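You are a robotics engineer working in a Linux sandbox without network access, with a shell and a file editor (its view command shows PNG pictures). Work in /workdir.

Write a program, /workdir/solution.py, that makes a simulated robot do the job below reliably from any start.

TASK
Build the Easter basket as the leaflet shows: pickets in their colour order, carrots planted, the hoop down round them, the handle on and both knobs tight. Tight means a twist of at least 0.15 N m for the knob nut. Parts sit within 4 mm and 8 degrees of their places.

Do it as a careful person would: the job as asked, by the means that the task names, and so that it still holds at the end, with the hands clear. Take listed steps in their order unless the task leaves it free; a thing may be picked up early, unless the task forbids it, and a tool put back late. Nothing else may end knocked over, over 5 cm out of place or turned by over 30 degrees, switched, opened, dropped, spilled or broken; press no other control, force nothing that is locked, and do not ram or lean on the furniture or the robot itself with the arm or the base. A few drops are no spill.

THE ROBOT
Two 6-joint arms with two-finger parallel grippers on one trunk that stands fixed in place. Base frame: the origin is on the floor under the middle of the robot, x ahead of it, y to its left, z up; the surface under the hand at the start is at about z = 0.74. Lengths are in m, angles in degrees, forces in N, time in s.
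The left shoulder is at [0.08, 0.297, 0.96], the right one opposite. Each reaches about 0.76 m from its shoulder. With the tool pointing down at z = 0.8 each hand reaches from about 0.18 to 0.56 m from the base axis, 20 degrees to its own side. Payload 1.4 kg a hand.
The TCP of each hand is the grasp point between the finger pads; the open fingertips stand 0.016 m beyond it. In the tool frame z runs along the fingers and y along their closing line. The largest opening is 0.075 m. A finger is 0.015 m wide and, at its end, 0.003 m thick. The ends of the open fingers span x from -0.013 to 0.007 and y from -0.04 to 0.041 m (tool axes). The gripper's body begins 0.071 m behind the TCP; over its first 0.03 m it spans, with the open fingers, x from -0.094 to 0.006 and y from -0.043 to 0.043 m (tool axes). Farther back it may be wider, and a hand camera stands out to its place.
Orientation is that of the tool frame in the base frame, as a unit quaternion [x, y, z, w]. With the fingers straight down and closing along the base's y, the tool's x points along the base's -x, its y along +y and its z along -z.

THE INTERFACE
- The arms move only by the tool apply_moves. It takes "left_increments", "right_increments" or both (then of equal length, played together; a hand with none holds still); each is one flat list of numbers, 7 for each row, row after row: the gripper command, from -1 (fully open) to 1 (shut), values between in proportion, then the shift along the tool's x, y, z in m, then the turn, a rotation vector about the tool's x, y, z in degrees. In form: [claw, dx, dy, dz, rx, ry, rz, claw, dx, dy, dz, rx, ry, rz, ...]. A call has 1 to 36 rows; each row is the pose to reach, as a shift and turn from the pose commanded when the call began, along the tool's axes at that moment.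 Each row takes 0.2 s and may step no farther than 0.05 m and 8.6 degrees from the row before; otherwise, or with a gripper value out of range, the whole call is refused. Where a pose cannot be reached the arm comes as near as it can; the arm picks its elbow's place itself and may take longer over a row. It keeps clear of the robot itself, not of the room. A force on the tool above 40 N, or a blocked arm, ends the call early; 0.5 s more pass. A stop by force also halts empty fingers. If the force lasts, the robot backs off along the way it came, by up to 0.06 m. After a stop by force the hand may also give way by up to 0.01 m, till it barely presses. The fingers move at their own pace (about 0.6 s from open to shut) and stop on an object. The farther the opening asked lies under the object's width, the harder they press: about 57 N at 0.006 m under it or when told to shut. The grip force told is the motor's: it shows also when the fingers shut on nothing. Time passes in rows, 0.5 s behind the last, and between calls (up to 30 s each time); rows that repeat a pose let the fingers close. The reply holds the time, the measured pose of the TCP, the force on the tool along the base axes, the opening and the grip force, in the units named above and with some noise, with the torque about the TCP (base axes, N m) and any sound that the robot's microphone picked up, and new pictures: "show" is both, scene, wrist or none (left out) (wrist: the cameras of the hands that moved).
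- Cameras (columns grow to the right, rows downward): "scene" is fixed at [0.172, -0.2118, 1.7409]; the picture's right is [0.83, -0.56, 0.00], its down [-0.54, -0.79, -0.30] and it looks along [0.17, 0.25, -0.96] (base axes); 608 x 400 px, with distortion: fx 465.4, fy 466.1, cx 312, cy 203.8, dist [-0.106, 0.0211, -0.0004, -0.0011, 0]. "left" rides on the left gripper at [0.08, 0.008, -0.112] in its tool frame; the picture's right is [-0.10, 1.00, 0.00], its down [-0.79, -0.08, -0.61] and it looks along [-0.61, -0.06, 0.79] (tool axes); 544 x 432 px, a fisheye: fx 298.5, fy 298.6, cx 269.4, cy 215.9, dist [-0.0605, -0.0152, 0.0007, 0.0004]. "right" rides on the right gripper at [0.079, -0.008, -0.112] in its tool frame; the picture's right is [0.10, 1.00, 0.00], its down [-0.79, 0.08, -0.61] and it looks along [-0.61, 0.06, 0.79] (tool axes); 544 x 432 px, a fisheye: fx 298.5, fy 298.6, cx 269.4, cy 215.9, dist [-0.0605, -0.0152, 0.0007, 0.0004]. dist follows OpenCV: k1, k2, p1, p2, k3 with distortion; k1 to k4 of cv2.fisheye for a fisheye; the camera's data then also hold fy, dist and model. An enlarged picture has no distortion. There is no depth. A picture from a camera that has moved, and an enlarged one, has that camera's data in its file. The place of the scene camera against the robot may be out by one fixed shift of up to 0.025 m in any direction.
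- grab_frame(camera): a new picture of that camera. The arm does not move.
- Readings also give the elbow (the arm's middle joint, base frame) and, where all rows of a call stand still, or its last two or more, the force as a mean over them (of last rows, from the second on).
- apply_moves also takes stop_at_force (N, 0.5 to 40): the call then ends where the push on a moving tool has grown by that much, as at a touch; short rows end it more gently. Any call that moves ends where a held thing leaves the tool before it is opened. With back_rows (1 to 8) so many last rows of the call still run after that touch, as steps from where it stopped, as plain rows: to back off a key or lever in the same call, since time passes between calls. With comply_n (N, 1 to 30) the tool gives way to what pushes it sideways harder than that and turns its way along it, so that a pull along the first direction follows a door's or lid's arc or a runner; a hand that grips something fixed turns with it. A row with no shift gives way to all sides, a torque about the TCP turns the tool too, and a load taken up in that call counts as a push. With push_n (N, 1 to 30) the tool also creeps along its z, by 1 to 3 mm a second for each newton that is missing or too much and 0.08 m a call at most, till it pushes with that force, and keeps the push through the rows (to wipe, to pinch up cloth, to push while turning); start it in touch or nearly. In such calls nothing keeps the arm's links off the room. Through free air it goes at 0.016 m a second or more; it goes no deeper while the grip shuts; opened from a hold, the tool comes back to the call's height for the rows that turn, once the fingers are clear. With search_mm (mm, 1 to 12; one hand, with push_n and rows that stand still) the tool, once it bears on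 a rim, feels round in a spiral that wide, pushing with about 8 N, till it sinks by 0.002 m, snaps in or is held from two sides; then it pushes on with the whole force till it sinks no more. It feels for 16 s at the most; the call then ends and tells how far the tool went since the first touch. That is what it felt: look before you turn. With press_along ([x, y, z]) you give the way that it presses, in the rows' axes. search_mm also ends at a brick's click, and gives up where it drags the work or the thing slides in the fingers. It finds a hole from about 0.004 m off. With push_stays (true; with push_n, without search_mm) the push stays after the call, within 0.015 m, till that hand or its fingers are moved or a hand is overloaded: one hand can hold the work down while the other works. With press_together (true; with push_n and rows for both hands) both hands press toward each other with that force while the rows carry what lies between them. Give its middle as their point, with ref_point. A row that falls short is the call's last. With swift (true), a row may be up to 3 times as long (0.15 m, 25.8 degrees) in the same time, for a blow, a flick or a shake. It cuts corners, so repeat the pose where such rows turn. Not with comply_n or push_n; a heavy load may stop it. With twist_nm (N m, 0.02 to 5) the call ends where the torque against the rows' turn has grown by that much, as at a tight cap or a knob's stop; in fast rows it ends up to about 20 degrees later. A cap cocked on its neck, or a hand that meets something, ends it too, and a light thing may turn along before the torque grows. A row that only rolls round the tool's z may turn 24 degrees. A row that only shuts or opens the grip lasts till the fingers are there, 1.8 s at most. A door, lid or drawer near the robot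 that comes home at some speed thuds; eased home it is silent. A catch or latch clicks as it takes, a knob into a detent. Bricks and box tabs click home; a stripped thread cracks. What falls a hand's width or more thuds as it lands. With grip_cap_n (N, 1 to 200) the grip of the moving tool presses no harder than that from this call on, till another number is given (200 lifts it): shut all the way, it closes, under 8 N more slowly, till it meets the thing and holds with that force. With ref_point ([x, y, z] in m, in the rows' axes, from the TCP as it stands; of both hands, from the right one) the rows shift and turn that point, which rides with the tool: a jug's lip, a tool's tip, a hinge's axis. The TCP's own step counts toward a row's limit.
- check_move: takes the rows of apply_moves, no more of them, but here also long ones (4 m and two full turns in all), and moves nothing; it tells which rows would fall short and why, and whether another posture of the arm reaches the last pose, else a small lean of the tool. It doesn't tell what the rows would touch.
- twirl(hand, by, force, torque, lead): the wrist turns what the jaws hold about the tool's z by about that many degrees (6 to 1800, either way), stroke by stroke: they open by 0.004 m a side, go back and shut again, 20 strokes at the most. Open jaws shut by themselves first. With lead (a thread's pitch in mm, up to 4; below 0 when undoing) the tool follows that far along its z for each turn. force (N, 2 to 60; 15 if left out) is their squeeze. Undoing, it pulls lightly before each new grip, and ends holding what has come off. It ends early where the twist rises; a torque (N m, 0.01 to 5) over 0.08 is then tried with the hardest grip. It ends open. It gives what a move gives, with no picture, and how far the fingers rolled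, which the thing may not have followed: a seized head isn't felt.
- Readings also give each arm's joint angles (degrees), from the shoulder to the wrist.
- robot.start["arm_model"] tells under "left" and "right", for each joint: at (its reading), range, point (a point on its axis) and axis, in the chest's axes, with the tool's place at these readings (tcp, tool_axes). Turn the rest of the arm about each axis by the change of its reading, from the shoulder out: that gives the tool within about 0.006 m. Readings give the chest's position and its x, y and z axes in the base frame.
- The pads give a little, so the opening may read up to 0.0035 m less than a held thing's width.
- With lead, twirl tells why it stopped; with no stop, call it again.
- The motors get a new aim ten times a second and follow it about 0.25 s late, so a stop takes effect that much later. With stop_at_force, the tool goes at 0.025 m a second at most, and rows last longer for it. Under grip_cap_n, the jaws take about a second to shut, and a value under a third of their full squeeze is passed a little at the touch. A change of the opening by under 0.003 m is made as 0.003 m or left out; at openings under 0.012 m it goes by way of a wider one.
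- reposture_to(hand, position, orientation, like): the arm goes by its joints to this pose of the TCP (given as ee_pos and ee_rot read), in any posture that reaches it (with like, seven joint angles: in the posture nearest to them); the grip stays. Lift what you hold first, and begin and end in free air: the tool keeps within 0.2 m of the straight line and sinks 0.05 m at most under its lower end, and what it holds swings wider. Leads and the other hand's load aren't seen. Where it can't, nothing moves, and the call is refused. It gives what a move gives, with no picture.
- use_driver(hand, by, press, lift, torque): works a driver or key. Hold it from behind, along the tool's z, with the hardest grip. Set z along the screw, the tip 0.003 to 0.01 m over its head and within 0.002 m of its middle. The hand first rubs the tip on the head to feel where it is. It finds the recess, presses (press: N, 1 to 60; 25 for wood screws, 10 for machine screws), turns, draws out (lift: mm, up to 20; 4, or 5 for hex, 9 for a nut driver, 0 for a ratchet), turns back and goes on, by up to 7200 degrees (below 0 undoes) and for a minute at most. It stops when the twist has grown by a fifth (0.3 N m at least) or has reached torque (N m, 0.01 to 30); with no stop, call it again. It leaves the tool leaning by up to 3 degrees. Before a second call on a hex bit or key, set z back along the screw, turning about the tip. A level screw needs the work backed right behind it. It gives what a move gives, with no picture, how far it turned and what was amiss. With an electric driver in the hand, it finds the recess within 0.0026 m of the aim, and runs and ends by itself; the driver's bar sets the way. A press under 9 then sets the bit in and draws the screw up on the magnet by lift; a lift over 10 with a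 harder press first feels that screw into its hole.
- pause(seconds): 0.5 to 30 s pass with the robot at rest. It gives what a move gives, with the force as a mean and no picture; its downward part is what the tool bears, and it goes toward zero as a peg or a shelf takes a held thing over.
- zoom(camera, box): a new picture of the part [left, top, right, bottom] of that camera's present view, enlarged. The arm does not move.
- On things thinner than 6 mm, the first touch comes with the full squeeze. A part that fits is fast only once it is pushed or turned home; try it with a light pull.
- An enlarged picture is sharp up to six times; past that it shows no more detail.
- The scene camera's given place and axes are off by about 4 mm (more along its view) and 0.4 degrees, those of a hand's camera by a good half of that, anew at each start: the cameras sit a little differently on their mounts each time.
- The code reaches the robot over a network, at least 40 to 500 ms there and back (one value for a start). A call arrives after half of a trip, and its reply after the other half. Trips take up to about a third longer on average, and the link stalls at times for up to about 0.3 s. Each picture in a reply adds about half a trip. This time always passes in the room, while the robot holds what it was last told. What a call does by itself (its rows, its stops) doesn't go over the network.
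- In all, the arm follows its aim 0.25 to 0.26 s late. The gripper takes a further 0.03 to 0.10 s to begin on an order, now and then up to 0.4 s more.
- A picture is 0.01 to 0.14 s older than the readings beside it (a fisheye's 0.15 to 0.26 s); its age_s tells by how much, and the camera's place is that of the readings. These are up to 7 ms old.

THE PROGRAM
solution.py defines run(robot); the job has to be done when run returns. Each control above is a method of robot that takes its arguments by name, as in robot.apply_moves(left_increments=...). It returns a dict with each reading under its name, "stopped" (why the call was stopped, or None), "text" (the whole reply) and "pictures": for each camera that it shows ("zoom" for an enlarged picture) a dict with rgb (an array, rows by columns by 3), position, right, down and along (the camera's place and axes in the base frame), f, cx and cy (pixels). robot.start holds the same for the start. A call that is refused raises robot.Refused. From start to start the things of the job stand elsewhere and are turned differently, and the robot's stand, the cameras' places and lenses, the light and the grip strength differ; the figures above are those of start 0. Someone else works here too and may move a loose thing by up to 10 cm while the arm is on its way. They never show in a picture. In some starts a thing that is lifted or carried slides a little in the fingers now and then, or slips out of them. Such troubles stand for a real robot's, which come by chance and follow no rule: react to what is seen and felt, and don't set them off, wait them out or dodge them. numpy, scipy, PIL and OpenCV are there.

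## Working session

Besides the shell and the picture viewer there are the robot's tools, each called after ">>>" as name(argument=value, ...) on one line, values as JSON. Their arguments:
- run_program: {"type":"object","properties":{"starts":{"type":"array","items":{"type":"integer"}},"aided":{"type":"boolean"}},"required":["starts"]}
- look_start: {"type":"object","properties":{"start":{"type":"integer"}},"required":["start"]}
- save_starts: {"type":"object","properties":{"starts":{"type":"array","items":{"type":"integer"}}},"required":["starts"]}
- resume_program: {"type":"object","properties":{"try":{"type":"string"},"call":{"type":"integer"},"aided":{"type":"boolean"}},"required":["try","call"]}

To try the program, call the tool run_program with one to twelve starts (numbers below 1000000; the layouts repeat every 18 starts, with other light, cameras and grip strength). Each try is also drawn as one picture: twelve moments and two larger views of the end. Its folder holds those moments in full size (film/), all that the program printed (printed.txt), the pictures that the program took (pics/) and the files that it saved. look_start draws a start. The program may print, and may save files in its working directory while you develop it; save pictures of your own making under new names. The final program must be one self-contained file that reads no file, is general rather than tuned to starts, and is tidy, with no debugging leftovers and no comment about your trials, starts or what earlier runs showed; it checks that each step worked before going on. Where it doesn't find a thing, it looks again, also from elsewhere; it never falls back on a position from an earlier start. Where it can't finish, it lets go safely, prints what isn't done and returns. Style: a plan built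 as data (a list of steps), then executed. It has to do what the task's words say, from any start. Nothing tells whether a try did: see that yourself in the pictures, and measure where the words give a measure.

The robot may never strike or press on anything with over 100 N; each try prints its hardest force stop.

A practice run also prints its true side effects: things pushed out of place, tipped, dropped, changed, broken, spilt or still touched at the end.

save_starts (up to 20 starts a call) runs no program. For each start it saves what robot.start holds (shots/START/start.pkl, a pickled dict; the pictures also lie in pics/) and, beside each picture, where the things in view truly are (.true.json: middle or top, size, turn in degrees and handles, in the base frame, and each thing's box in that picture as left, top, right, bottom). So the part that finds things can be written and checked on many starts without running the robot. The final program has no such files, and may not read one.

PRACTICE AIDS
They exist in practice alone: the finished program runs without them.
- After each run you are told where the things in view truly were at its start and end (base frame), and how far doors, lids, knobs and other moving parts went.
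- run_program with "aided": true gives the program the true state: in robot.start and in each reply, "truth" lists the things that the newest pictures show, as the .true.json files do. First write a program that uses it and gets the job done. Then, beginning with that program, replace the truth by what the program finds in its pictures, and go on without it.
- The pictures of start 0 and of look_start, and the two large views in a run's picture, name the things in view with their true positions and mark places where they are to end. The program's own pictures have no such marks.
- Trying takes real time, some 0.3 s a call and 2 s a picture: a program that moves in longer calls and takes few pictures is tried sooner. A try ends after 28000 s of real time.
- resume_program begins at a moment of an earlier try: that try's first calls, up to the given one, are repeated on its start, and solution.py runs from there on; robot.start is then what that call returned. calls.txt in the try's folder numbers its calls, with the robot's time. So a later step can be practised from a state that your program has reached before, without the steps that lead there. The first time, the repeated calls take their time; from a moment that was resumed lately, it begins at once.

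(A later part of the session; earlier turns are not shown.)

View /workdir/v/a.png

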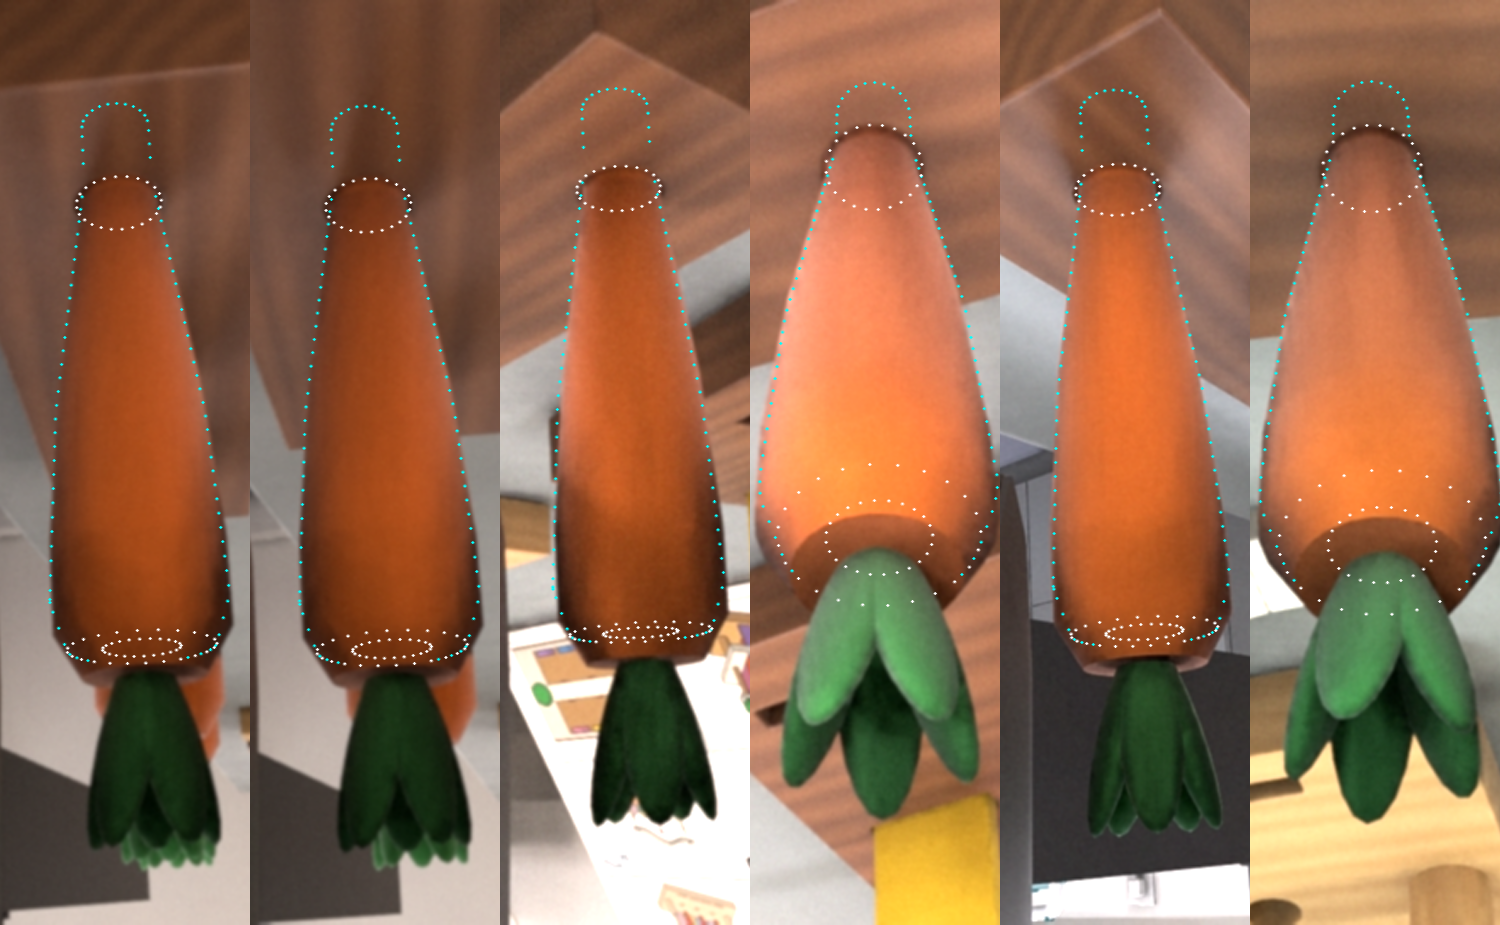

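```bash
cd /workdir && wc -l src/*.py && cat src/a_geometry.py src/b_parts.py
```

```text
   221 src/a_geometry.py
   159 src/b_parts.py
   335 src/c_sight.py
    54 src/d_arm.py
   212 src/e_belief.py
   205 src/f_hand.py
   124 src/g_cell.py
   162 src/h_plan.py
   181 src/i_job.py
   230 src/j_hands.py
   176 src/k_build.py
    11 src/z_main.py
  2070 total
import collections
import contextlib
import copy
import functools
import itertools

import cv2
import numpy as np
from scipy.linalg import block_diag
from scipy.optimize import linear_sum_assignment
from scipy.spatial import ConvexHull, cKDTree
from scipy.spatial.transform import Rotation

MM = 1e-3
DEG = np.pi / 180
TABLE = 0.74
WOOD = 6000.0  # N per cubic metre
HANDS = ("left", "right")


# ---------------------------------------------------------------- poses

def pose(rotation=None, position=None):
    out = np.eye(4)
    if rotation is not None:
        out[:3, :3] = rotation
    if position is not None:
        out[:3, 3] = position
    return out


def shift(x=0.0, y=0.0, z=0.0):
    return pose(None, (x, y, z))


def turn(vector):
    return cv2.Rodrigues(np.asarray(vector, float))[0]


def turn_vector(rotation):
    return Rotation.from_matrix(rotation).as_rotvec()


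def about(axis, degrees):
    return pose(turn(np.eye(3)["xyz".index(axis)] * degrees * DEG))


def inverse(a):
    return pose(a[:3, :3].T, -a[:3, :3].T @ a[:3, 3])


def carry(a, points):
    return np.asarray(points) @ a[:3, :3].T + a[:3, 3]


def nudged(a, step):
    """The pose a, shifted by step[:3] and turned by step[3:] in its own axes."""
    return a @ pose(turn(step[3:]), step[:3])


def gap(a, b):
    """The step that nudges a into b."""
    d = inverse(a) @ b
    return np.r_[d[:3, 3], turn_vector(d[:3, :3])]


def blend(a, b, part):
    return nudged(a, gap(a, b) * part)


def lying(x, y, yaw, z=TABLE):
    return shift(x, y, z) @ about("z", yaw)


def spun(a, point, degrees):
    """The pose a, turned clockwise about the upright through a point."""
    return shift(*point) @ about("z", -degrees) @ shift(*-point) @ a


def yaw_of(a):
    return np.arctan2(a[1, 0], a[0, 0]) / DEG


def lean_of(a):
    return np.arccos(np.clip(a[2, 2], -1, 1)) / DEG


def wrapped(degrees, period=360):
    return (degrees + period / 2) % period - period / 2


def unit(v):
    return v / (np.linalg.norm(v, axis=-1, keepdims=True) + 1e-12)


# ---------------------------------------------------------------- shapes

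def block(x, y, z):
    return np.array(list(itertools.product(x, y, z)), float)


def ring(radius, z, x=0.0, y=0.0, n=24):
    a = np.arange(n) * 2 * np.pi / n
    return np.c_[x + radius * np.cos(a), y + radius * np.sin(a), np.full(n, float(z))]


def lathe(profile, x=0.0, y=0.0, n=24):
    return np.vstack([ring(r, z, x, y, n) for r, z in profile])


def extruded(outline, y0, y1):
    return np.array([(x, y, z) for x, z in outline for y in (y0, y1)], float)


def rectangle(x, y, z, length, width):
    corners = ((-1, -1), (1, -1), (1, 1), (-1, 1))
    return np.array([(x + i * length / 2, y + j * width / 2, z) for i, j in corners])


class Solid:
    """A convex piece of one paint, from its corners in mm."""

    def __init__(self, paint, corners):
        self.paint = paint
        hull = ConvexHull(corners * MM)
        self.corners, self.weight = hull.points[hull.vertices], hull.volume * WOOD
        self.planes = np.unique(hull.equations.round(6), axis=0)
        self.middle = (self.corners.min(0) + self.corners.max(0)) / 2
        self.radius = np.linalg.norm(self.corners - self.middle, axis=1).max()
        self.faces, self.edges = hull.points[hull.simplices], []
        normals = hull.equations[:, :3]
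        for i, (face, others) in enumerate(zip(hull.simplices, hull.neighbors)):
            for k, j in enumerate(others):
                if i < j and normals[i] @ normals[j] < 0.99999:
                    self.edges.append((*hull.points[np.delete(face, k)], normals[i], normals[j]))

    def distance(self, points):
        return (points @ self.planes[:, :3].T + self.planes[:, 3]).max(-1)

    def crossing(self, eye, rays, grown):
        """Where the lines eye + t * rays enter and leave the solid, grown by that much."""
        rate = rays @ self.planes[:, :3].T
        t = (grown - self.planes[:, :3] @ eye - self.planes[:, 3]) / np.where(abs(rate) < 1e-9, 1e-9, rate)
        return np.where(rate < 0, t, -np.inf).max(1), np.where(rate >= 0, t, np.inf).min(1)


class Shape:
    """A rigid thing: convex solids, and the rims of upright holes (corners in mm, anticlockwise).

    Its girth is known to within `give`. Glossy faces lose their colour at a grazing sight.
    """

    def __init__(self, solids, holes=(), spacing=3 * MM, grain=4 * MM, give=0.1 * MM, glossy=False):
        self.solids, self.grain, self.grazing = solids, grain, 0.17 * glossy
        rows = []
        for solid in solids:
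            for a, b, *faces in solid.edges:
                lower, upper = sorted(faces, key=lambda normal: normal[2])
                crease = solid.paint == "white" and upper[2] > 0.5 and lower[2] < 0.3
                rows += [(p, unit(b - a), upper, lower, solid, crease) for p in self._along(a, b, spacing)]
        outside = len(rows)
        for solid, rim in holes:
            for a, b in zip(rim * MM, np.roll(rim, -1, 0) * MM):
                wall = np.cross((0, 0, 1), unit(b - a))
                rows += [(p, unit(b - a), (0, 0, 1), wall, solid, True) for p in self._along(a, b, spacing)]
        self.point, self.tangent, self.face, self.other = (np.array([r[k] for r in rows], float) for k in range(4))
        self.owner = np.array([solids.index(r[4]) for r in rows])
        self.rim, self.hole = np.array([r[5] for r in rows]), np.arange(len(rows)) >= outside
        self.paint = np.array([r[4].paint for r in rows])
        self.exposed = np.ones(len(rows), bool)
        for k, solid in enumerate(solids):
            self.exposed &= (self.owner == k) | (solid.distance(self.point) > 0.2 * MM)
        self.corners = np.vstack([s.corners for s in solids])
        self.middle = (self.corners.min(0) + self.corners.max(0)) / 2
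        self.size = np.linalg.norm(np.ptp(self.corners, axis=0))
        self.swelling = 1 + np.array([1, 1, 0]) * give / abs(self.corners).max(0)

    @staticmethod
    def _along(a, b, spacing):
        n = max(1, round(np.linalg.norm(b - a) / spacing))
        return a + np.outer((np.arange(n) + 0.5) / n, b - a)

    def skin(self):
        """Points all over the surface, about a grain apart."""
        points = [self.corners]
        for a, b, c in (face for solid in self.solids for face in solid.faces):
            n = int(max(np.linalg.norm(b - a), np.linalg.norm(c - a)) / self.grain) + 1
            u, v = np.nonzero(np.add.outer(np.arange(n + 1), np.arange(n + 1)) <= n)
            points.append(a + np.outer(u, b - a) / n + np.outer(v, c - a) / n)
        points = np.vstack(points)
        return points[np.unique(np.floor(points / self.grain), axis=0, return_index=True)[1]]

    def outline(self, eye):
        """The edge samples that can show against something else, as seen from eye."""
        sight = unit(eye - self.point)
        a, b = (self.face * sight).sum(1), (self.other * sight).sum(1)
        border = (a * b < 0) & ~self.hole & (np.maximum(a, b) > self.grazing)
        index = np.flatnonzero(self.exposed & (border | (self.rim & (a > 0.2))))
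        outward = self.other[index] + self.face[index] * ~(self.rim & (a > 0))[index, None]
        across = unit(np.cross(self.tangent[index], sight[index]))
        return index, across * np.sign((across * outward).sum(1))[:, None]


class Body:
    """Shapes that move together, each at its place in the body's axes."""

    def __init__(self, parts):
        planes = [s.planes @ inverse(at) for shape, at in parts for s in shape.solids]
        self.planes = np.vstack(planes).astype(np.float32)
        self.first = np.cumsum([0] + [len(p) for p in planes[:-1]])
        self.corners = np.vstack([carry(at, shape.corners) for shape, at in parts])
        self.low, self.high = self.corners.min(0), self.corners.max(0)

    def clearance(self, at, cloud, enough=30 * MM, floor=TABLE):
        """How far the body at that pose stays from the cloud's points and the table."""
        lowest = (self.corners @ at[2, :3]).min() + at[2, 3]
        points = carry(inverse(at), cloud[cloud[:, 2] > lowest - enough])
        points = points[((points > self.low - enough) & (points < self.high + enough)).all(1)]
        distances = self.planes[:, :3] @ points.T.astype(np.float32) + self.planes[:, 3:]
        return min(np.maximum.reduceat(distances, self.first).min(initial=enough), lowest - floor)


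# ---------------------------------------------------------------- the kit (mm)

PLATE, HOLE_DEPTH = 18.0, 12.0
POST_X, SHOULDER, POST_TOP, STUD_TOP = 78.0, 64.0, 135.0, 152.0
ROW_Y, SLOT_X, HOLE_X = 43.0, (-46.5, -15.5, 15.5, 46.5), (-40.0, 0.0, 40.0)
PICKET_LENGTH, HANDLE_FOOT, PITCH = 91.0, 8.0, 1.0
COLOURS = ("pink", "yellow", "blue", "lilac")
DOWN = pose(np.diag([-1.0, 1.0, -1.0]))


def at_mm(x=0.0, y=0.0, z=0.0):
    return shift(x * MM, y * MM, z * MM)


RACK_SLOTS = [at_mm(x, y, 6) @ about("z", 90) for x in (-66, -22, 22, 66) for y in (-26, 26)]
RACK_HOLES = [at_mm(x, 0, 6) for x in (-56, 0, 56)]


def base_shape():
    plate = Solid("wood", block((-92, 92), (-54, 54), (0, PLATE)))
    solids = [plate]
    for x in (-POST_X, POST_X):
        solids += [Solid("wood", lathe(((8.5, PLATE), (8.5, SHOULDER)), x)),
                   Solid("wood", lathe(((5.15, SHOULDER), (5.15, POST_TOP - 0.4)), x)),
                   Solid("brass", lathe(((2.9, POST_TOP), (2.9, STUD_TOP - 1.5), (1.8, STUD_TOP)), x))]
    holes = [(plate, rectangle(x, y, PLATE, 25.8, 5.7)) for x in SLOT_X for y in (-ROW_Y, ROW_Y)]
    return Shape(solids, holes + [(plate, ring(6, PLATE, x, n=16)) for x in HOLE_X])


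def picket_shape(colour):
    outline = ((-12.5, 0), (12.5, 0), (12.5, 77.3), (0, PICKET_LENGTH), (-12.5, 77.3))
    return Shape([Solid(colour, extruded(outline, -2.5, 2.5))], spacing=1.5 * MM, glossy=True)


def hoop_shape():
    ends = [Solid("white", block((s * 64.2, s * 92), (-47, 47), (0, 14))) for s in (-1, 1)]
    rails = [Solid("white", block((-92, 92), (s * 47, s * 51.5), (0, 14))) for s in (-1, 1)]
    return Shape(ends + rails, [(end, ring(5.9, 14, s * POST_X)) for end, s in zip(ends, (-1, 1))])


def handle_shape():
    ends = [Solid("white", block((s * 64, s * 92), (-9, 9), (0, HANDLE_FOOT))) for s in (-1, 1)]
    xs = np.linspace(-64, 64, 17)
    zs = 26 * np.cos(xs / 64 * np.pi / 2) ** 2
    arch = [Solid("white", extruded(((a, c), (b, d), (a, c + HANDLE_FOOT), (b, d + HANDLE_FOOT)), -9, 9))
            for a, b, c, d in zip(xs, xs[1:], zs, zs[1:])]
    return Shape(ends + arch, [(end, ring(3.65, HANDLE_FOOT, s * POST_X)) for end, s in zip(ends, (-1, 1))])


def nut_shape():
    profile = ((9.3, 0), (13.5, 4.6), (13.5, 15.7), (9.75, 21), (4, 23))
    return Shape([Solid("green", lathe(profile, n=32))], spacing=1.5 * MM)


@functools.lru_cache(maxsize=None)
def carrot_shape(opening=None):
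    """The felt carrot; fingers at that opening (mm) flatten it along its y."""
    flat = (1, np.clip((opening + 1.7) / 24, 0.4, 1) if opening else 1, 1)
    shape = Shape([Solid("carrot", lathe(((4.8, 9), (10, 45), (11.55, 70.5), (9.5, 77))) * flat),
                   Solid("carrot", lathe(((4.8, 0), (4.8, 9))) * flat),
                   Solid("green", lathe(((5, 77), (10.5, 95), (10.5, 103)), n=10) * flat)],
                  spacing=2 * MM, give=(0.7 if opening else 0.25) * MM)
    shape.exposed &= shape.paint == "carrot"
    return shape


def rack_shape(length, width):
    return Shape([Solid("rack", block((-length / 2, length / 2), (-width / 2, width / 2), (0, 18.7)))])


def trunk_shape():
    """What the hands must keep out of near the robot itself, in the base frame."""
    shoulders = [lathe(((70, 885), (70, 1070)), 60, y, n=12) for y in (-300, 300)]
    solids = [block((100, 178), (-500, 500), (835, 885)), lathe(((60, 885), (60, 1200)), n=8), *shoulders]
    return Shape([Solid("trunk", corners) for corners in solids], spacing=1.0, grain=14 * MM)


def backdrop_shape():
    """The room that the leaning leaflet may take up behind the kit."""
    return Shape([Solid("leaflet", extruded(((0, 0), (150, 260), (152, 259), (2, 0)), -450, 450))], spacing=1.0, grain=14 * MM)


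@functools.lru_cache(maxsize=None)
def hand_shape(opening):
    """The fingers at an opening in mm, the gripper's body, the wrist and the camera, in tool axes."""
    knee, waist, root = ((-21, -4, 0, 5), (6, -10.5, 0, 7.5)), (-48, -28, 2.7, 14), (-48, -60, 4, 24)
    pieces = (((-3, 16, 0, 2.8), (6, 16, 0, 2.8), *knee),
              (*knee, waist, root, (6, -50, 3, 24), (6, -60, 4, 24)),
              (waist, root, (-72, -42, 3, 20), (-96, -47, 4, 24), (-96, -60, 4, 24)))
    corners = [np.array([(x, side * (opening / 2 + y), z) for x, z, *ys in piece for y in ys])
               for side in (-1, 1) for piece in pieces]
    wide = max(opening / 2 + 24, 37)
    corners += [block((-96, 6), (-wide, wide), (-71, -60)), block((-94, 6), (-43, 43), (-101, -71)),
                lathe(((38, -205), (38, -101)), -44, n=8), block((-10, 70), (-12, 12), (-140, -112)),
                block((68, 104), (-24, 24), (-140, -114))]
    shape = Shape([Solid("finger", c) for c in corners], spacing=2.5 * MM, grain=9 * MM)
    shape.exposed &= (shape.point[:, 2] > -36 * MM) & (shape.point[:, 0] > -45 * MM)
    return shape


def grasp_frame(yaw=0.0, tilt=0.0, roll=0.0):
    """Fingers down, the camera looking toward `yaw`, the tips then swung forward by `tilt` and aside by `roll`."""
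    return about("z", yaw) @ about("y", -tilt) @ about("x", roll) @ DOWN


class Grasp:
    """A way to hold a thing: the fingertips reach `past` mm beyond `point`, where it is `width` mm thick."""

    def __init__(self, point, frame, past, width, cost=0.0, squash=0.0, rough=False):
        self.at = at_mm(*point) @ frame @ at_mm(z=past - 16)
        self.width, self.cost, self.rough = width, cost, rough
        self.open, self.shut, self.approach = width + 14, width - squash - 3 if squash else 0, 35.0
        self.holding = width - squash - 3.5, width + 3 + 4 * rough


class Kind:
    """A sort of thing: its shape, the turns that leave it the same, how it comes to lie and how it is held."""

    def __init__(self, name, shape, turns, rests=(), grasps=()):
        self.name, self.shape, self.grasps = name, shape, list(grasps)
        self.paint = shape.solids[0].paint
        self.variants = np.array([about("z", a) for a in np.arange(turns) * 360 / turns])
        self.round = turns > 2
        self.rests = [self.grounded(rest) for rest in (np.eye(4), *rests)]
        for grasp in self.grasps:
            x, y, z = carry(inverse(grasp.at), shape.skin).T / MM
            grasp.approach = max(grasp.approach, 30 - z[(abs(x + 3) < 12) & (abs(y) < 20)].min())

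    def grounded(self, rest):
        """Turned like that, with its middle over the origin and its lowest point at height 0."""
        x, y, _ = carry(rest, self.shape.middle)
        return shift(-x, -y, -carry(rest, self.shape.corners)[:, 2].min()) @ rest


def kinds():
    tilts = range(0, 50, 5)
    by_faces = [Grasp((0, 0, 77), grasp_frame(0, t), 10, 5, abs(t - 8) / 25) for t in range(-15, 50, 5)]
    by_edges = [Grasp((0, 0, 60), grasp_frame(90, t), 8, 25, abs(t - 10) / 30, rough=True) for t in tilts]
    by_edges += [Grasp((0, 0, 60), grasp_frame(90, t), past, 25, 2, rough=True) for t, past in ((-90, 1.5), (-55, -2), (-45, -3.5), (65, 0.5), (90, 1.5))]
    made = [Kind(colour + " picket", picket_shape(colour), 2, [about("x", 90)], by_faces + by_edges) for colour in COLOURS]
    made += [
        Kind("carrot", carrot_shape(), 24, [about("x", 83)],
             [Grasp((0, 0, 63), grasp_frame(0, t), 8, 22.5, abs(t - 10) / 30, squash=9) for t in range(-50, 75, 10)]),
        Kind("hoop", hoop_shape(), 2, [],
             [Grasp((0, 49.25, 7), grasp_frame(yaw, t), 4 - t / 12, 4.5, t / 20) for yaw in (0, 180) for t in tilts]),
        Kind("handle", handle_shape(), 2, [about("x", 90), about("x", 180) @ about("y", 21)],
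             [Grasp((0, 0, 30), grasp_frame(0, t, roll), 8, 18, t / 20 + abs(roll) / 8, rough=roll != 0)
              for t in tilts for roll in (0, -10, 10, -20, 20, -30, 30)]),
        Kind("knob nut", nut_shape(), 24, [about("x", 90), about("x", 180)],
             [Grasp((0, 0, 10), grasp_frame(0, t), 6.5 - t / 15, 27, abs(t - 5) / 20) for t in range(-45, 60, 5)]),
        Kind("base", base_shape(), 2, [],
             [Grasp((POST_X, 0, 118), grasp_frame(yaw, t), 10, 10.4, t / 30) for yaw in range(0, 360, 15) for t in range(0, 60, 10)]),
        Kind("picket rack", rack_shape(170, 100), 2),
        Kind("carrot rack", rack_shape(160, 48), 2),
        Kind("trunk", trunk_shape(), 1),
        Kind("backdrop", backdrop_shape(), 1)]
    return {kind.name: kind for kind in made}
```

```bash
cd /workdir && cat src/e_belief.py src/f_hand.py src/g_cell.py
```

```text
# ---------------------------------------------------------------- what is believed

def doubt(millimetres, degrees):
    """The covariance of a nudge, from its spreads along and about the three axes."""
    return np.diag(np.r_[np.broadcast_to(millimetres, 3) * MM, np.broadcast_to(degrees, 3) * DEG] ** 2)


def seen_from(a):
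    """Turns a nudge of a frame into the nudge of the frame that rides on it at a."""
    back, (x, y, z) = a[:3, :3].T, a[:3, 3]
    return np.block([[back, back @ np.array([[0, z, -y], [-z, 0, x], [y, -x, 0]])], [np.zeros((3, 3)), back]])


def doubt_at(a, millimetres, degrees):
    """The same doubt of a frame, for the frame that rides on it at a."""
    return seen_from(a) @ doubt(millimetres, degrees) @ seen_from(a).T


class Belief:
    """One Kalman filter over the errors of the arms, the cameras and all things."""

    def __init__(self):
        self.cover, self.members = np.zeros((0, 0)), []

    def enrol(self, member, cover):
        start = len(self.cover)
        self.cover = block_diag(self.cover, cover)
        self.members.append(member)
        return slice(start, len(self.cover))

    def relation(self, a, b):
        """The pose of b in a (None: the room), and how it hangs on the errors."""
        if a is None:
            return b.pose(), b.slope()
        place = inverse(a.pose()) @ b.pose()
        return place, b.slope() - seen_from(place) @ a.slope()

    def expect(self, a, b):
        place, slope = self.relation(a, b)
        return place, slope @ self.cover @ slope.T

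    def learn(self, a, b, place, information, pull=np.zeros(6)):
        """Take in that b is at `place` in a."""
        total = np.zeros(len(self.cover))
        for _ in range(3):
            now, slope = self.relation(a, b)
            shared = self.cover @ slope.T
            gain = shared @ np.linalg.inv(information @ slope @ shared + np.eye(6))
            step = gain @ (information @ (gap(now, place) + slope @ total) + pull) - total
            total += step
            for member in self.members:
                member.correct(step[member.block])
        self.cover = self.cover - gain @ information @ shared.T
        self.cover = (self.cover + self.cover.T) / 2


class Node:
    """A frame that is believed to be at `at` in its parent."""

    def __init__(self, belief, at, cover, parent=None):
        self.belief, self.at, self.parent = belief, at, parent
        self.block = belief.enrol(self, cover)

    def pose(self):
        return self.parent.pose() @ self.at if self.parent else self.at

    def slope(self):
        slope = seen_from(self.at) @ self.parent.slope() if self.parent else np.zeros((6, len(self.belief.cover)))
        slope[:, self.block] += np.eye(6)
        return slope

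    def correct(self, step):
        self.at = nudged(self.at, step)

    def loosen(self, cover):
        self.belief.cover[self.block, self.block] += cover

    def put(self, parent, at, cover):
        self.parent, self.at = parent, at
        self.belief.cover[self.block] = self.belief.cover[:, self.block] = 0
        self.loosen(cover)

    def pass_to(self, parent):
        """Ride on another parent from now on, without moving."""
        at, slope = self.belief.relation(parent, self)
        change = np.eye(len(self.belief.cover))
        change[self.block] = slope
        self.belief.cover = change @ self.belief.cover @ change.T
        self.parent, self.at = parent, at

    def rides_on(self, other):
        return self.parent is not None and (self.parent is other or self.parent.rides_on(other))


class Thing(Node):
    def __init__(self, belief, kind):
        super().__init__(belief, np.eye(4), np.zeros((6, 6)))
        self.kind, self.name = kind, kind.name
        self.found, self.seat = False, None

    @property
    def shape(self):
        pinched = self.name == "carrot" and isinstance(self.parent, Arm)
        return carrot_shape(round(self.parent.width * 2) / 2) if pinched else self.kind.shape

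    def put(self, parent, at, cover):
        super().put(parent, at, cover)
        self.seat = None

    def loosen(self, cover):
        free = np.r_[np.ones(5), not self.kind.round]
        super().loosen(cover * free * free[:, None])

    def middle(self):
        return carry(self.pose(), self.shape.middle)

    def corners(self):
        return carry(self.pose(), self.shape.corners)

    def depth(self):
        """How far (mm) it must be lifted to be out of its seat."""
        return max(self.seat.levels, default=0) - self.seat.miss(self).height if self.seat else 0.0

    def unrest(self):
        """How it may have moved unnoticed: in the fingers, in its seat, or on the table."""
        if isinstance(self.parent, Arm):
            return doubt_at(self.at, (4, 0.5, 4), (1.5, 7, 1.5))
        if self.parent:
            return doubt((0.6, 0.6, 3), 3)
        return doubt_at(pose(self.at[:3, :3]), (6, 6, 0), (0, 0, 5))


class Arm:
    """Where the tool truly is, given the motors' readings: a model whose errors the pictures teach."""

    SPREADS = {"offset": np.array([1.5, 1.2, 1.5, 2.5, 2.5, 1.5]), "scale": np.full(6, 0.012),
               "sag": np.array([0, 0.1, 0.3, 0.5, 0.2, 0]), "backlash": np.full(6, 0.04),
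               "footing": np.r_[np.array([6, 4, 3]) * MM, np.array([0.35, 0.35, 0]) * DEG],
               "lean": np.array([0.5, 1.2, 0.3, 0.4, 1.0, 0.2]) * DEG,
               "hand": np.r_[np.full(3, 0.5 * MM), np.array([0.2, 0.2, 0.8]) * DEG],
               "slack": np.r_[np.full(3, 0.45 * MM), np.full(3, 0.13 * DEG)]}
    BACKLASH = np.array([0.16, 0.08, 0.04, 0.03, 0.07, 0.04])
    MIDDLE = np.array([0, 30, 75, 60, 0, 0])
    WEIGHTS = ((1, (0, 0, 0.13), 14), (2, (0.12, 0, 0.05), 10), (3, (0, 0, -0.05), 4.5), (4, (0, 0, 0), 4), (5, (0, 0, -0.07), 7))

    def __init__(self, belief, name, q):
        self.belief, self.name, self.parent = belief, name, None
        self.q, self.play, self.load = q, np.zeros(6), (np.zeros(3), 0.0)
        self.spread = np.array(list(self.SPREADS.values()))
        self.error = np.zeros(self.spread.size)
        self.block = belief.enrol(self, np.eye(self.spread.size))
        self._pose = self._slope = None

    def weight_on_joints(self, q):
        frames, torque = links(self.name, q), np.zeros(6)
        for link, point, weight in (*self.WEIGHTS, (6, *self.load)):
            place = carry(frames[link], point)
            for j in range(1, min(link, 4) + 1):
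                lever, axis = place - frames[j][:3, 3], frames[j][:3, 0 if j == 4 else 1]
                torque[j] += weight * (lever[0] * axis[1] - lever[1] * axis[0])
        return torque

    def truly(self, q, play, error=None, load=None):
        error = self.error if error is None else error
        load = self.weight_on_joints(q) if load is None else load
        offset, scale, sag, backlash, footing, lean, hand, slack = error.reshape(-1, 6) * self.spread
        frames = links(self.name, q + offset + scale * (q - self.MIDDLE) + sag * load - (self.BACKLASH + backlash) * play)
        tool = frames[-1]
        tool[:3, :3] = turn(frames[0][:3, :3] @ lean[:3] + lean[3:]) @ tool[:3, :3]
        foot = shift(*SHOULDER_AT[self.name])
        return nudged(nudged(foot, footing) @ inverse(foot) @ tool, hand + slack)

    def reading_for(self, target, play=np.zeros(6)):
        """The joint readings at which the tool is truly at the target."""
        told = target
        for _ in range(4):
            q = joints_for(self.name, told)
            told = tool_at(self.name, q) @ inverse(self.truly(q, play)) @ target
        return joints_for(self.name, told)

    def pose(self):
        if self._pose is None:
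            self._pose = self.truly(self.q, self.play)
        return self._pose

    def slope(self):
        if self._slope is None:
            load = self.weight_on_joints(self.q)
            self._slope = np.array([gap(self.pose(), self.truly(self.q, self.play, self.error + step, load)) / 1e-3
                                    for step in np.eye(len(self.error)) * 1e-3]).T
        slope = np.zeros((6, len(self.belief.cover)))
        slope[:, self.block] = self._slope
        return slope

    def correct(self, step):
        self.error, self._pose = self.error + step, None

    def rides_on(self, other):
        return False

    def moved_to(self, q):
        change = q - self.q
        kept = np.exp(-np.linalg.norm(change) / 12 - min(np.linalg.norm(change), 0.5) / 10)
        slack = slice(self.block.stop - 6, self.block.stop)
        self.belief.cover[slack] *= kept
        self.belief.cover[:, slack] *= kept
        self.belief.cover[slack, slack] += np.eye(6) * (1 - kept ** 2)
        self.error[-6:] *= kept
        self.q, self.play = q, np.clip(self.play + change / 0.15, -1, 1)
        self._pose = self._slope = None


# ---------------------------------------------------------------- moving

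class Trouble(Exception):
    """A step did not go as meant; it may be tried again."""


class Stopped(Trouble):
    """The robot ended a move early."""


def told_pose(reply, hand):
    return pose(Rotation.from_quat(reply[hand + "_ee_rot"]).as_matrix(), reply[hand + "_ee_pos"])


class Hand(Arm):
    """An arm with its gripper, led so that the friction of its joints is made up for."""

    FRICTION = np.array([0.27, 0.75, 0.45, 0.55, 0.48, 0.4])
    STIFFNESS = np.array([80, 80, 80, 10, 10, 10]) * DEG

    def __init__(self, cell, name, reply):
        super().__init__(cell.belief, name, joints_for(name, told_pose(reply, name)))
        self.cell, self.aim, self.opening = cell, told_pose(reply, name), 75.0
        self.lead = np.array([-self.FRICTION, self.FRICTION]) + (0, -0.05, -0.15, 0, 0, 0)
        self.side = 1 if name == "left" else -1
        self.grasp = None
        self.read(reply)

    def read(self, reply):
        self.moved_to(joints_for(self.name, told_pose(reply, self.name)))
        self.width, self.squeeze = reply[self.name + "_width"] / MM, reply[self.name + "_grip_force"]
        self.force, self.moment = np.array(reply[self.name + "_force"]), np.array(reply[self.name + "_moment"])

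    def held(self):
        return next((t for t in self.cell.things if t.parent is self), None)

    def holds(self, grasp):
        return grasp.holding[0] < self.width < grasp.holding[1] and self.squeeze > 4

    def body(self, opening=None):
        parts = [(hand_shape(round(self.width if opening is None else opening)), np.eye(4))]
        return Body(parts + [(t.shape, inverse(self.pose()) @ t.pose()) for t in self.cell.things if t.rides_on(self)])

    def skin(self):
        """Points on the hand and round the forearm."""
        elbow, wrist = (frame[:3, 3] for frame in links(self.name, self.q)[2:4])
        forearm = np.linspace(elbow, wrist, 8)[:, None] + block((-1, 1), (-1, 1), (-1, 1)) * 25 * MM
        return np.vstack([carry(self.pose(), hand_shape(round(self.width)).skin), *forearm])

    def slack(self, tools):
        """Degrees left to the nearest joint limit at these true poses."""
        offset, footing = self.error.reshape(-1, 6)[[0, 4]] * self.spread[[0, 4]]
        return slack_of(joints_for(self.name, shift(*-footing[:3]) @ tools) - offset)

    def room(self, body, tool, cloud, enough=30 * MM, floor=TABLE):
        """How far the hand at that pose, and the end of its forearm, stay from the cloud and the table."""
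        frames = links(self.name, joints_for(self.name, tool))
        forearm = np.linspace(frames[3][:3, 3], frames[2][:3, 3], 6)[:3]
        near = cloud[cloud[:, 2] > forearm[:, 2].min() - 40 * MM - enough]
        apart = np.linalg.norm(near[:, None] - forearm, axis=-1).min(initial=1.0)
        return min(body.clearance(tool, cloud, enough, floor), apart - 40 * MM)

    def burden(self):
        """Where in tool axes the weight of what is held acts, and that weight."""
        solids = [(solid.weight, carry(inverse(self.pose()) @ t.pose(), solid.middle))
                  for t in self.cell.things if t.rides_on(self) for solid in t.shape.solids]
        total = sum(weight for weight, _ in solids)
        return sum((weight / total * at for weight, at in solids), np.zeros(3)), total

    def aims(self, path, press):
        """The commands that bring the joints through these readings, and the way each joint goes last."""
        self.load = middle, weight = self.burden()
        rest, way, aims = self.q.copy(), np.zeros(6), []
        for q, down in zip(path, np.broadcast_to(press, len(path))):
            moves = abs(q - rest) > 0.025
            way, rest = np.where(moves, np.sign(q - rest), way), np.where(moves, q, rest)
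            load = np.r_[0, 0, weight - down, np.cross(tool_at(self.name, q)[:3, :3] @ middle, (0, 0, weight))]
            strain = levers(self.name, q) @ load / self.STIFFNESS
            aims.append(tool_at(self.name, rest + strain + self.lead.mean(0) + way * (self.lead[1] - self.lead[0]) / 2))
        return aims, way

    def send(self, aims, opening=None, **options):
        """Command these poses, one row each."""
        todo, self.opening = list(aims), self.opening if opening is None else opening
        longest = np.array([0.048, 8.3 * DEG]) * (3 if options.get("swift") else 1)
        while todo:
            rows, last = [], np.zeros(6)
            while todo and len(rows) < 36 * 7 and np.linalg.norm(last[3:]) < 179 * DEG - longest[1]:
                step = gap(self.aim, todo[0])
                size = max(*np.linalg.norm((step - last).reshape(2, 3), axis=1) / longest, 1)
                last = last + (step - last) / size
                todo = todo if size > 1 else todo[1:]
                rows += [1 - self.opening / 37.5, *last[:3], *last[3:] / DEG]
            reply = self.cell.call("apply_moves", **{self.name + "_increments": [float(v) for v in rows]}, **options)
            self.aim = nudged(self.aim, last)
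            behind = np.linalg.norm(gap(self.aim, tool_at(self.name, self.q)).reshape(2, 3), axis=1)
            if reply["stopped"] or "short" in reply["text"] or (behind > (70 * MM, 15 * DEG)).any():
                self.aim = tool_at(self.name, self.q)
                if "commanded pose is now" not in reply["text"]:
                    self.begin_anew()
                raise Stopped(f"the {self.name} arm stopped: {reply['stopped'] or 'it fell short'}")

    def begin_anew(self):
        """Make the present pose the commanded one."""
        turned = Rotation.from_matrix(self.aim[:3, :3]).as_quat()
        self.cell.call("reposture_to", hand=self.name, position=self.aim[:3, 3].tolist(), orientation=turned.tolist())

    def follow(self, path, opening=None, free=False, press=0.0, **options):
        """Go through these joint readings, pressing down with a force; in free air, learn from what is missing at the end."""
        if slack_of(np.array(path)).min() < min(-2, slack_of(self.q) - 0.5):
            raise Trouble("out of reach")
        (aims, way), moved = self.aims(path, press), abs(path[-1] - self.q) > 0.5
        self.send(aims, opening, **options)
        if abs(path[-1] - self.q).max() > 8:
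            self.ease()
            raise Stopped(f"the {self.name} arm is held back")
        if free:
            self.lead += np.clip(path[-1] - self.q, -0.4, 0.4) * moved * np.where([way < 0, way > 0], 0.3, 0.1)

    def line(self, target, stride):
        """Joint readings along a straight line to a true pose, that far apart."""
        start = self.pose()
        step = gap(start, target)
        n = int(max(np.linalg.norm(step[:3]), np.linalg.norm(step[3:]) * 0.15) / stride) + 1
        play = np.clip(self.play + (self.reading_for(target, self.play) - self.q) / 0.15, -1, 1)
        return [self.reading_for(blend(start, target, k / n), play) for k in range(1, n + 1)]

    def sweep(self, tools, **options):
        """Go through these true poses, one to a row."""
        path, play = [self.q], self.play
        for tool in tools:
            play = np.clip(play + (self.reading_for(tool, play) - path[-1]) / 0.15, -1, 1)
            path.append(self.reading_for(tool, play))
        self.follow(path[1:], **options)

    def glide(self, target, stride=6 * MM, free=False, **options):
        self.follow(self.line(target, stride), free=free, **options)

    def grip(self, opening, **options):
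        self.send([self.aim], opening, **options)

    def ease(self):
        """Stop pressing on whatever is touched."""
        self.follow([self.q])

    def raised(self, tool, height):
        """That much higher, with the fingers swung outward or inward as far as the reach asks."""
        out = unit((tool[:3, 3] - SHOULDER_AT[self.name]) * (1, 1, 0))
        tools = np.array([pose(turn(np.cross(out, (0, 0, a * DEG))) @ tool[:3, :3], tool[:3, 3] + (0, 0, height))
                          for a in sorted(range(-30, 70, 2), key=abs)])
        slack = self.slack(tools)
        return tools[np.argmax(slack >= min(3, slack.max()))]

    def detours(self, target):
        """Lists of poses by which the hand might get to the target, the plainest first."""
        start, rng = self.pose(), np.random.default_rng(0)
        ends = sorted((start[2, 3], target[2, 3]))
        yield [target]
        for top in (ends[0] + 0.03, ends[0] + 0.06, *(ends[1] + np.array([0.02, 0.04, 0.07, 0.1, 0.13, 0.16, 0.2]))):
            up, down = ([self.raised(end, h) for h in np.linspace(0, top - end[2, 3], int((top - end[2, 3]) / 0.03) + 2)[1:]]
                        if top > end[2, 3] else [] for end in (start, target))
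            yield up + down[::-1] + [target]
        for _ in range(150):
            up, down = ([self.raised(shift(*aside * part) @ end, rise * part) for part in (0.3, 1)]
                        for end, aside, rise in zip((start, target), rng.normal(size=(2, 2)) * 0.04, rng.uniform(0.03, 0.2, 2)))
            yield up + down[::-1] + [target]

    def route(self, target, opening=None):
        """Joint readings, one to a row, of a way to the target that keeps clear of everything."""
        body, cloud = self.body(max(self.width, opening or 0)), self.cell.cloud(self)
        ends = [(end[:3, 3], self.room(body, end, cloud)) for end in (self.pose(), target)]
        swing = max(0.12, np.linalg.norm(body.corners[body.corners[:, 2] > -0.05], axis=1).max())

        def rows(vias):
            path, here = [], self.q
            for via in vias:
                there, part = self.reading_for(via), 0.0
                if slack_of(there) < -1.5:
                    return None
                sweep = np.linalg.norm(gap(tool_at(self.name, here), tool_at(self.name, there)).reshape(2, 3), axis=1) @ (1, swing)
                while part < 1:
                    tool = self.truly(here + (there - here) * part, self.play)
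                    room = self.room(body, tool, cloud, 50 * MM)
                    if room < min(14 * MM, *(min(0.7 * c, c) - MM + 0.15 * np.linalg.norm(tool[:3, 3] - p) for p, c in ends)):
                        return None
                    part = min(1, part + min(max(0.8 * room, 6 * MM) / (sweep + 1e-6), 7 / (abs(there - here).max() + 1e-6)))
                    path.append(here + (there - here) * part)
                here = there
            return path

        path = next(filter(None, map(rows, self.detours(target))), None)
        if path is None:
            raise Trouble("no free way")
        return path

    def travel(self, target, opening=None):
        path = self.route(target, opening)
        self.follow(path + path[-1:], opening, free=True)

    def park(self):
        rest = shift(0.25, 0.45 * self.side, 1.0) @ grasp_frame(30 * self.side)
        if np.linalg.norm(gap(self.pose(), rest)[:3]) > 0.05:
            self.travel(rest)


# ---------------------------------------------------------------- looking

class Cell:
    """The robot, its cameras and the things before it."""

    def __init__(self, robot):
        self.robot, self.belief, self.things, self.kinds = robot, Belief(), [], kinds()
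        self.hands = {name: Hand(self, name, robot.start) for name in HANDS}
        self.lenses = {name: Lens(picture) for name, picture in robot.start["pictures"].items()}
        self.balance = {name: table_tone(picture) for name, picture in robot.start["pictures"].items()}
        self.mounts = {name: inverse(told_pose(robot.start, name)) @ self.lenses[name].told for name in HANDS}
        self.cameras = {name: Node(self.belief, self.mounts[name], doubt(2.2, 0.25), self.hands[name]) for name in HANDS}
        self.cameras["scene"] = Node(self.belief, self.lenses["scene"].told, doubt(15, 0.5))
        self.trunk, self.backdrop = self.add("trunk"), self.add("backdrop")
        self.trunk.found, self.ground = True, np.zeros((0, 2))

    def add(self, kind):
        self.things.append(Thing(self.belief, self.kinds[kind]))
        return self.things[-1]

    def call(self, method, **arguments):
        try:
            reply = getattr(self.robot, method)(**arguments)
        except self.robot.Refused as refusal:
            raise Trouble(f"{method} was refused: {refusal}") from None
        for name, hand in self.hands.items():
            if name + "_force" in reply:
                hand.read(reply)
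        return reply

    def cloud(self, hand, without=None):
        """Surface points of all that stands in this hand's way, less a thing and what rides on it."""
        parts = [carry(t.pose(), t.shape.skin) for t in self.things
                 if t.found and not t.rides_on(hand) and t is not without and not t.rides_on(without)]
        return np.vstack(parts + [other.skin() for other in self.hands.values() if other is not hand])

    def note_ground(self, *things):
        """Where a part of the kit has stood is free table; the leaflet stands behind all of that."""
        self.ground = np.vstack([self.ground] + [t.corners()[:, :2] for t in things])
        self.backdrop.at, self.backdrop.found = shift(self.ground[:, 0].max() + 18 * MM, 0, TABLE), True

    def view(self, camera, points=None):
        """A new picture, enlarged on these points of the room if any are given."""
        if points is None:
            picture = self.call("grab_frame", camera=camera)["pictures"][camera]
        else:
            lens = self.lenses[camera]
            pixels = lens.project(carry(inverse(self.cameras[camera].pose()), points))
            half = np.clip(np.ptp(pixels, axis=0).max() / 2 + 10, 46, 150)
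            middle = np.clip((pixels.min(0) + pixels.max(0)) / 2, half, lens.size - half)
            picture = self.call("zoom", camera=camera, box=[int(v) for v in (*middle - half, *middle + half)])["pictures"]["zoom"]
        view = View(camera, picture, self.balance[camera])
        if camera in self.hands:
            self.hands[camera].moved_to(joints_for(camera, view.told @ inverse(self.mounts[camera])))
        return view

    def screens(self, camera, node):
        """The things that may hide a node from a camera at that pose."""
        return [(t.shape, inverse(node.pose() if t.rides_on(node) else camera) @ t.pose(), t.rides_on(node))
                for t in self.things if (t.found or t.rides_on(node)) and t not in (node, self.backdrop)]

    def fit(self, view, node, shape, spread):
        camera = self.cameras[view.camera].pose()
        hands = [(hand_shape(round(h.width)), inverse(camera) @ h.pose(), False) for h in self.hands.values() if h is not node]
        return track(view, shape, inverse(camera) @ node.pose(), spread + doubt(0.15, 0.1), self.screens(camera, node) + hands)

    def accept(self, view, node, fit):
        soften = np.linalg.inv(np.eye(6) + fit.information @ doubt(0.08, 0.06))
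        self.belief.learn(self.cameras[view.camera], node, fit.place, soften @ fit.information, soften @ fit.pull)

    def measure(self, view, thing):
        """Learn a thing's pose from a view. False if it is not about where it is believed, None if it is out of sight."""
        expected, spread = self.belief.expect(self.cameras[view.camera], thing)
        fit = self.fit(view, thing, thing.shape, spread)
        if fit.count < (15 if fit.seen > 0.1 else 40) or np.trace(spread[:3, :3]) > (thing.shape.size / 2) ** 2:
            return None
        if fit.share < 0.85:
            wider = self.fit(view, thing, thing.shape, spread + thing.unrest())
            fit = wider if wider.share > fit.share + 0.06 and wider.count > 0.6 * fit.count else fit
        if fit.fair < 0.7:
            return False
        if fit.share < 0.45:
            return None
        if fit.surprise(expected, spread + doubt(0.15, 0.1), thing.unrest()) > 14:
            thing.loosen(thing.unrest())
        self.accept(view, thing, fit)
        return True

    def measure_fingers(self, view):
        hand = self.hands[view.camera]
        fit = self.fit(view, hand, hand_shape(round(hand.width)), self.belief.expect(self.cameras[view.camera], hand)[1])
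        if fit.share > 0.7:
            self.accept(view, hand, fit)

    def overlaps(self, thing):
        """Whether the thing is believed to be where another one is."""
        body = Body([(thing.shape, np.eye(4))])
        others = [carry(t.pose(), t.shape.skin) for t in self.things
                  if t.found and t not in (thing, self.backdrop, self.trunk, thing.parent) and not t.rides_on(thing)]
        twins = [t for t in self.things if t.found and t is not thing and t.kind is thing.kind]
        return (any(np.linalg.norm(t.middle() - thing.middle()) < 12 * MM for t in twins)
                or bool(others) and body.clearance(thing.pose(), np.vstack(others), floor=0) < -6 * MM)

    def spot(self, view, thing, allowed, rests):
        """Look for a thing all over a view."""
        camera, best, before = self.cameras[view.camera], (0.74, None, None), thing.pose()
        for guess in likely_poses(view, camera.pose(), thing.kind, rests, allowed):
            guess = max(guess @ thing.kind.variants, key=lambda turned: (turned * before)[:3, :3].sum())
            thing.put(None, guess, np.zeros((6, 6)))
            fit = self.fit(view, thing, thing.shape, doubt_at(pose(guess[:3, :3]), (4, 4, 6), (1.5, 1.5, 4)))
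            merit = fit.share * min(1, 0.5 + fit.seen)
            if fit.count >= 25 and merit > best[0] and not self.overlaps(thing):
                best = merit, guess, fit
        _, guess, fit = best
        if fit is not None:
            thing.put(None, guess, doubt_at(pose(guess[:3, :3]), (60, 60, 0.2), (0.05, 0.05, 30)))
            thing.found = fit.surprise(*self.belief.expect(camera, thing), doubt(100, 30)) < 30
        if thing.found:
            self.accept(view, thing, fit)
        else:
            thing.put(None, before, np.zeros((6, 6)))
        return thing.found
```

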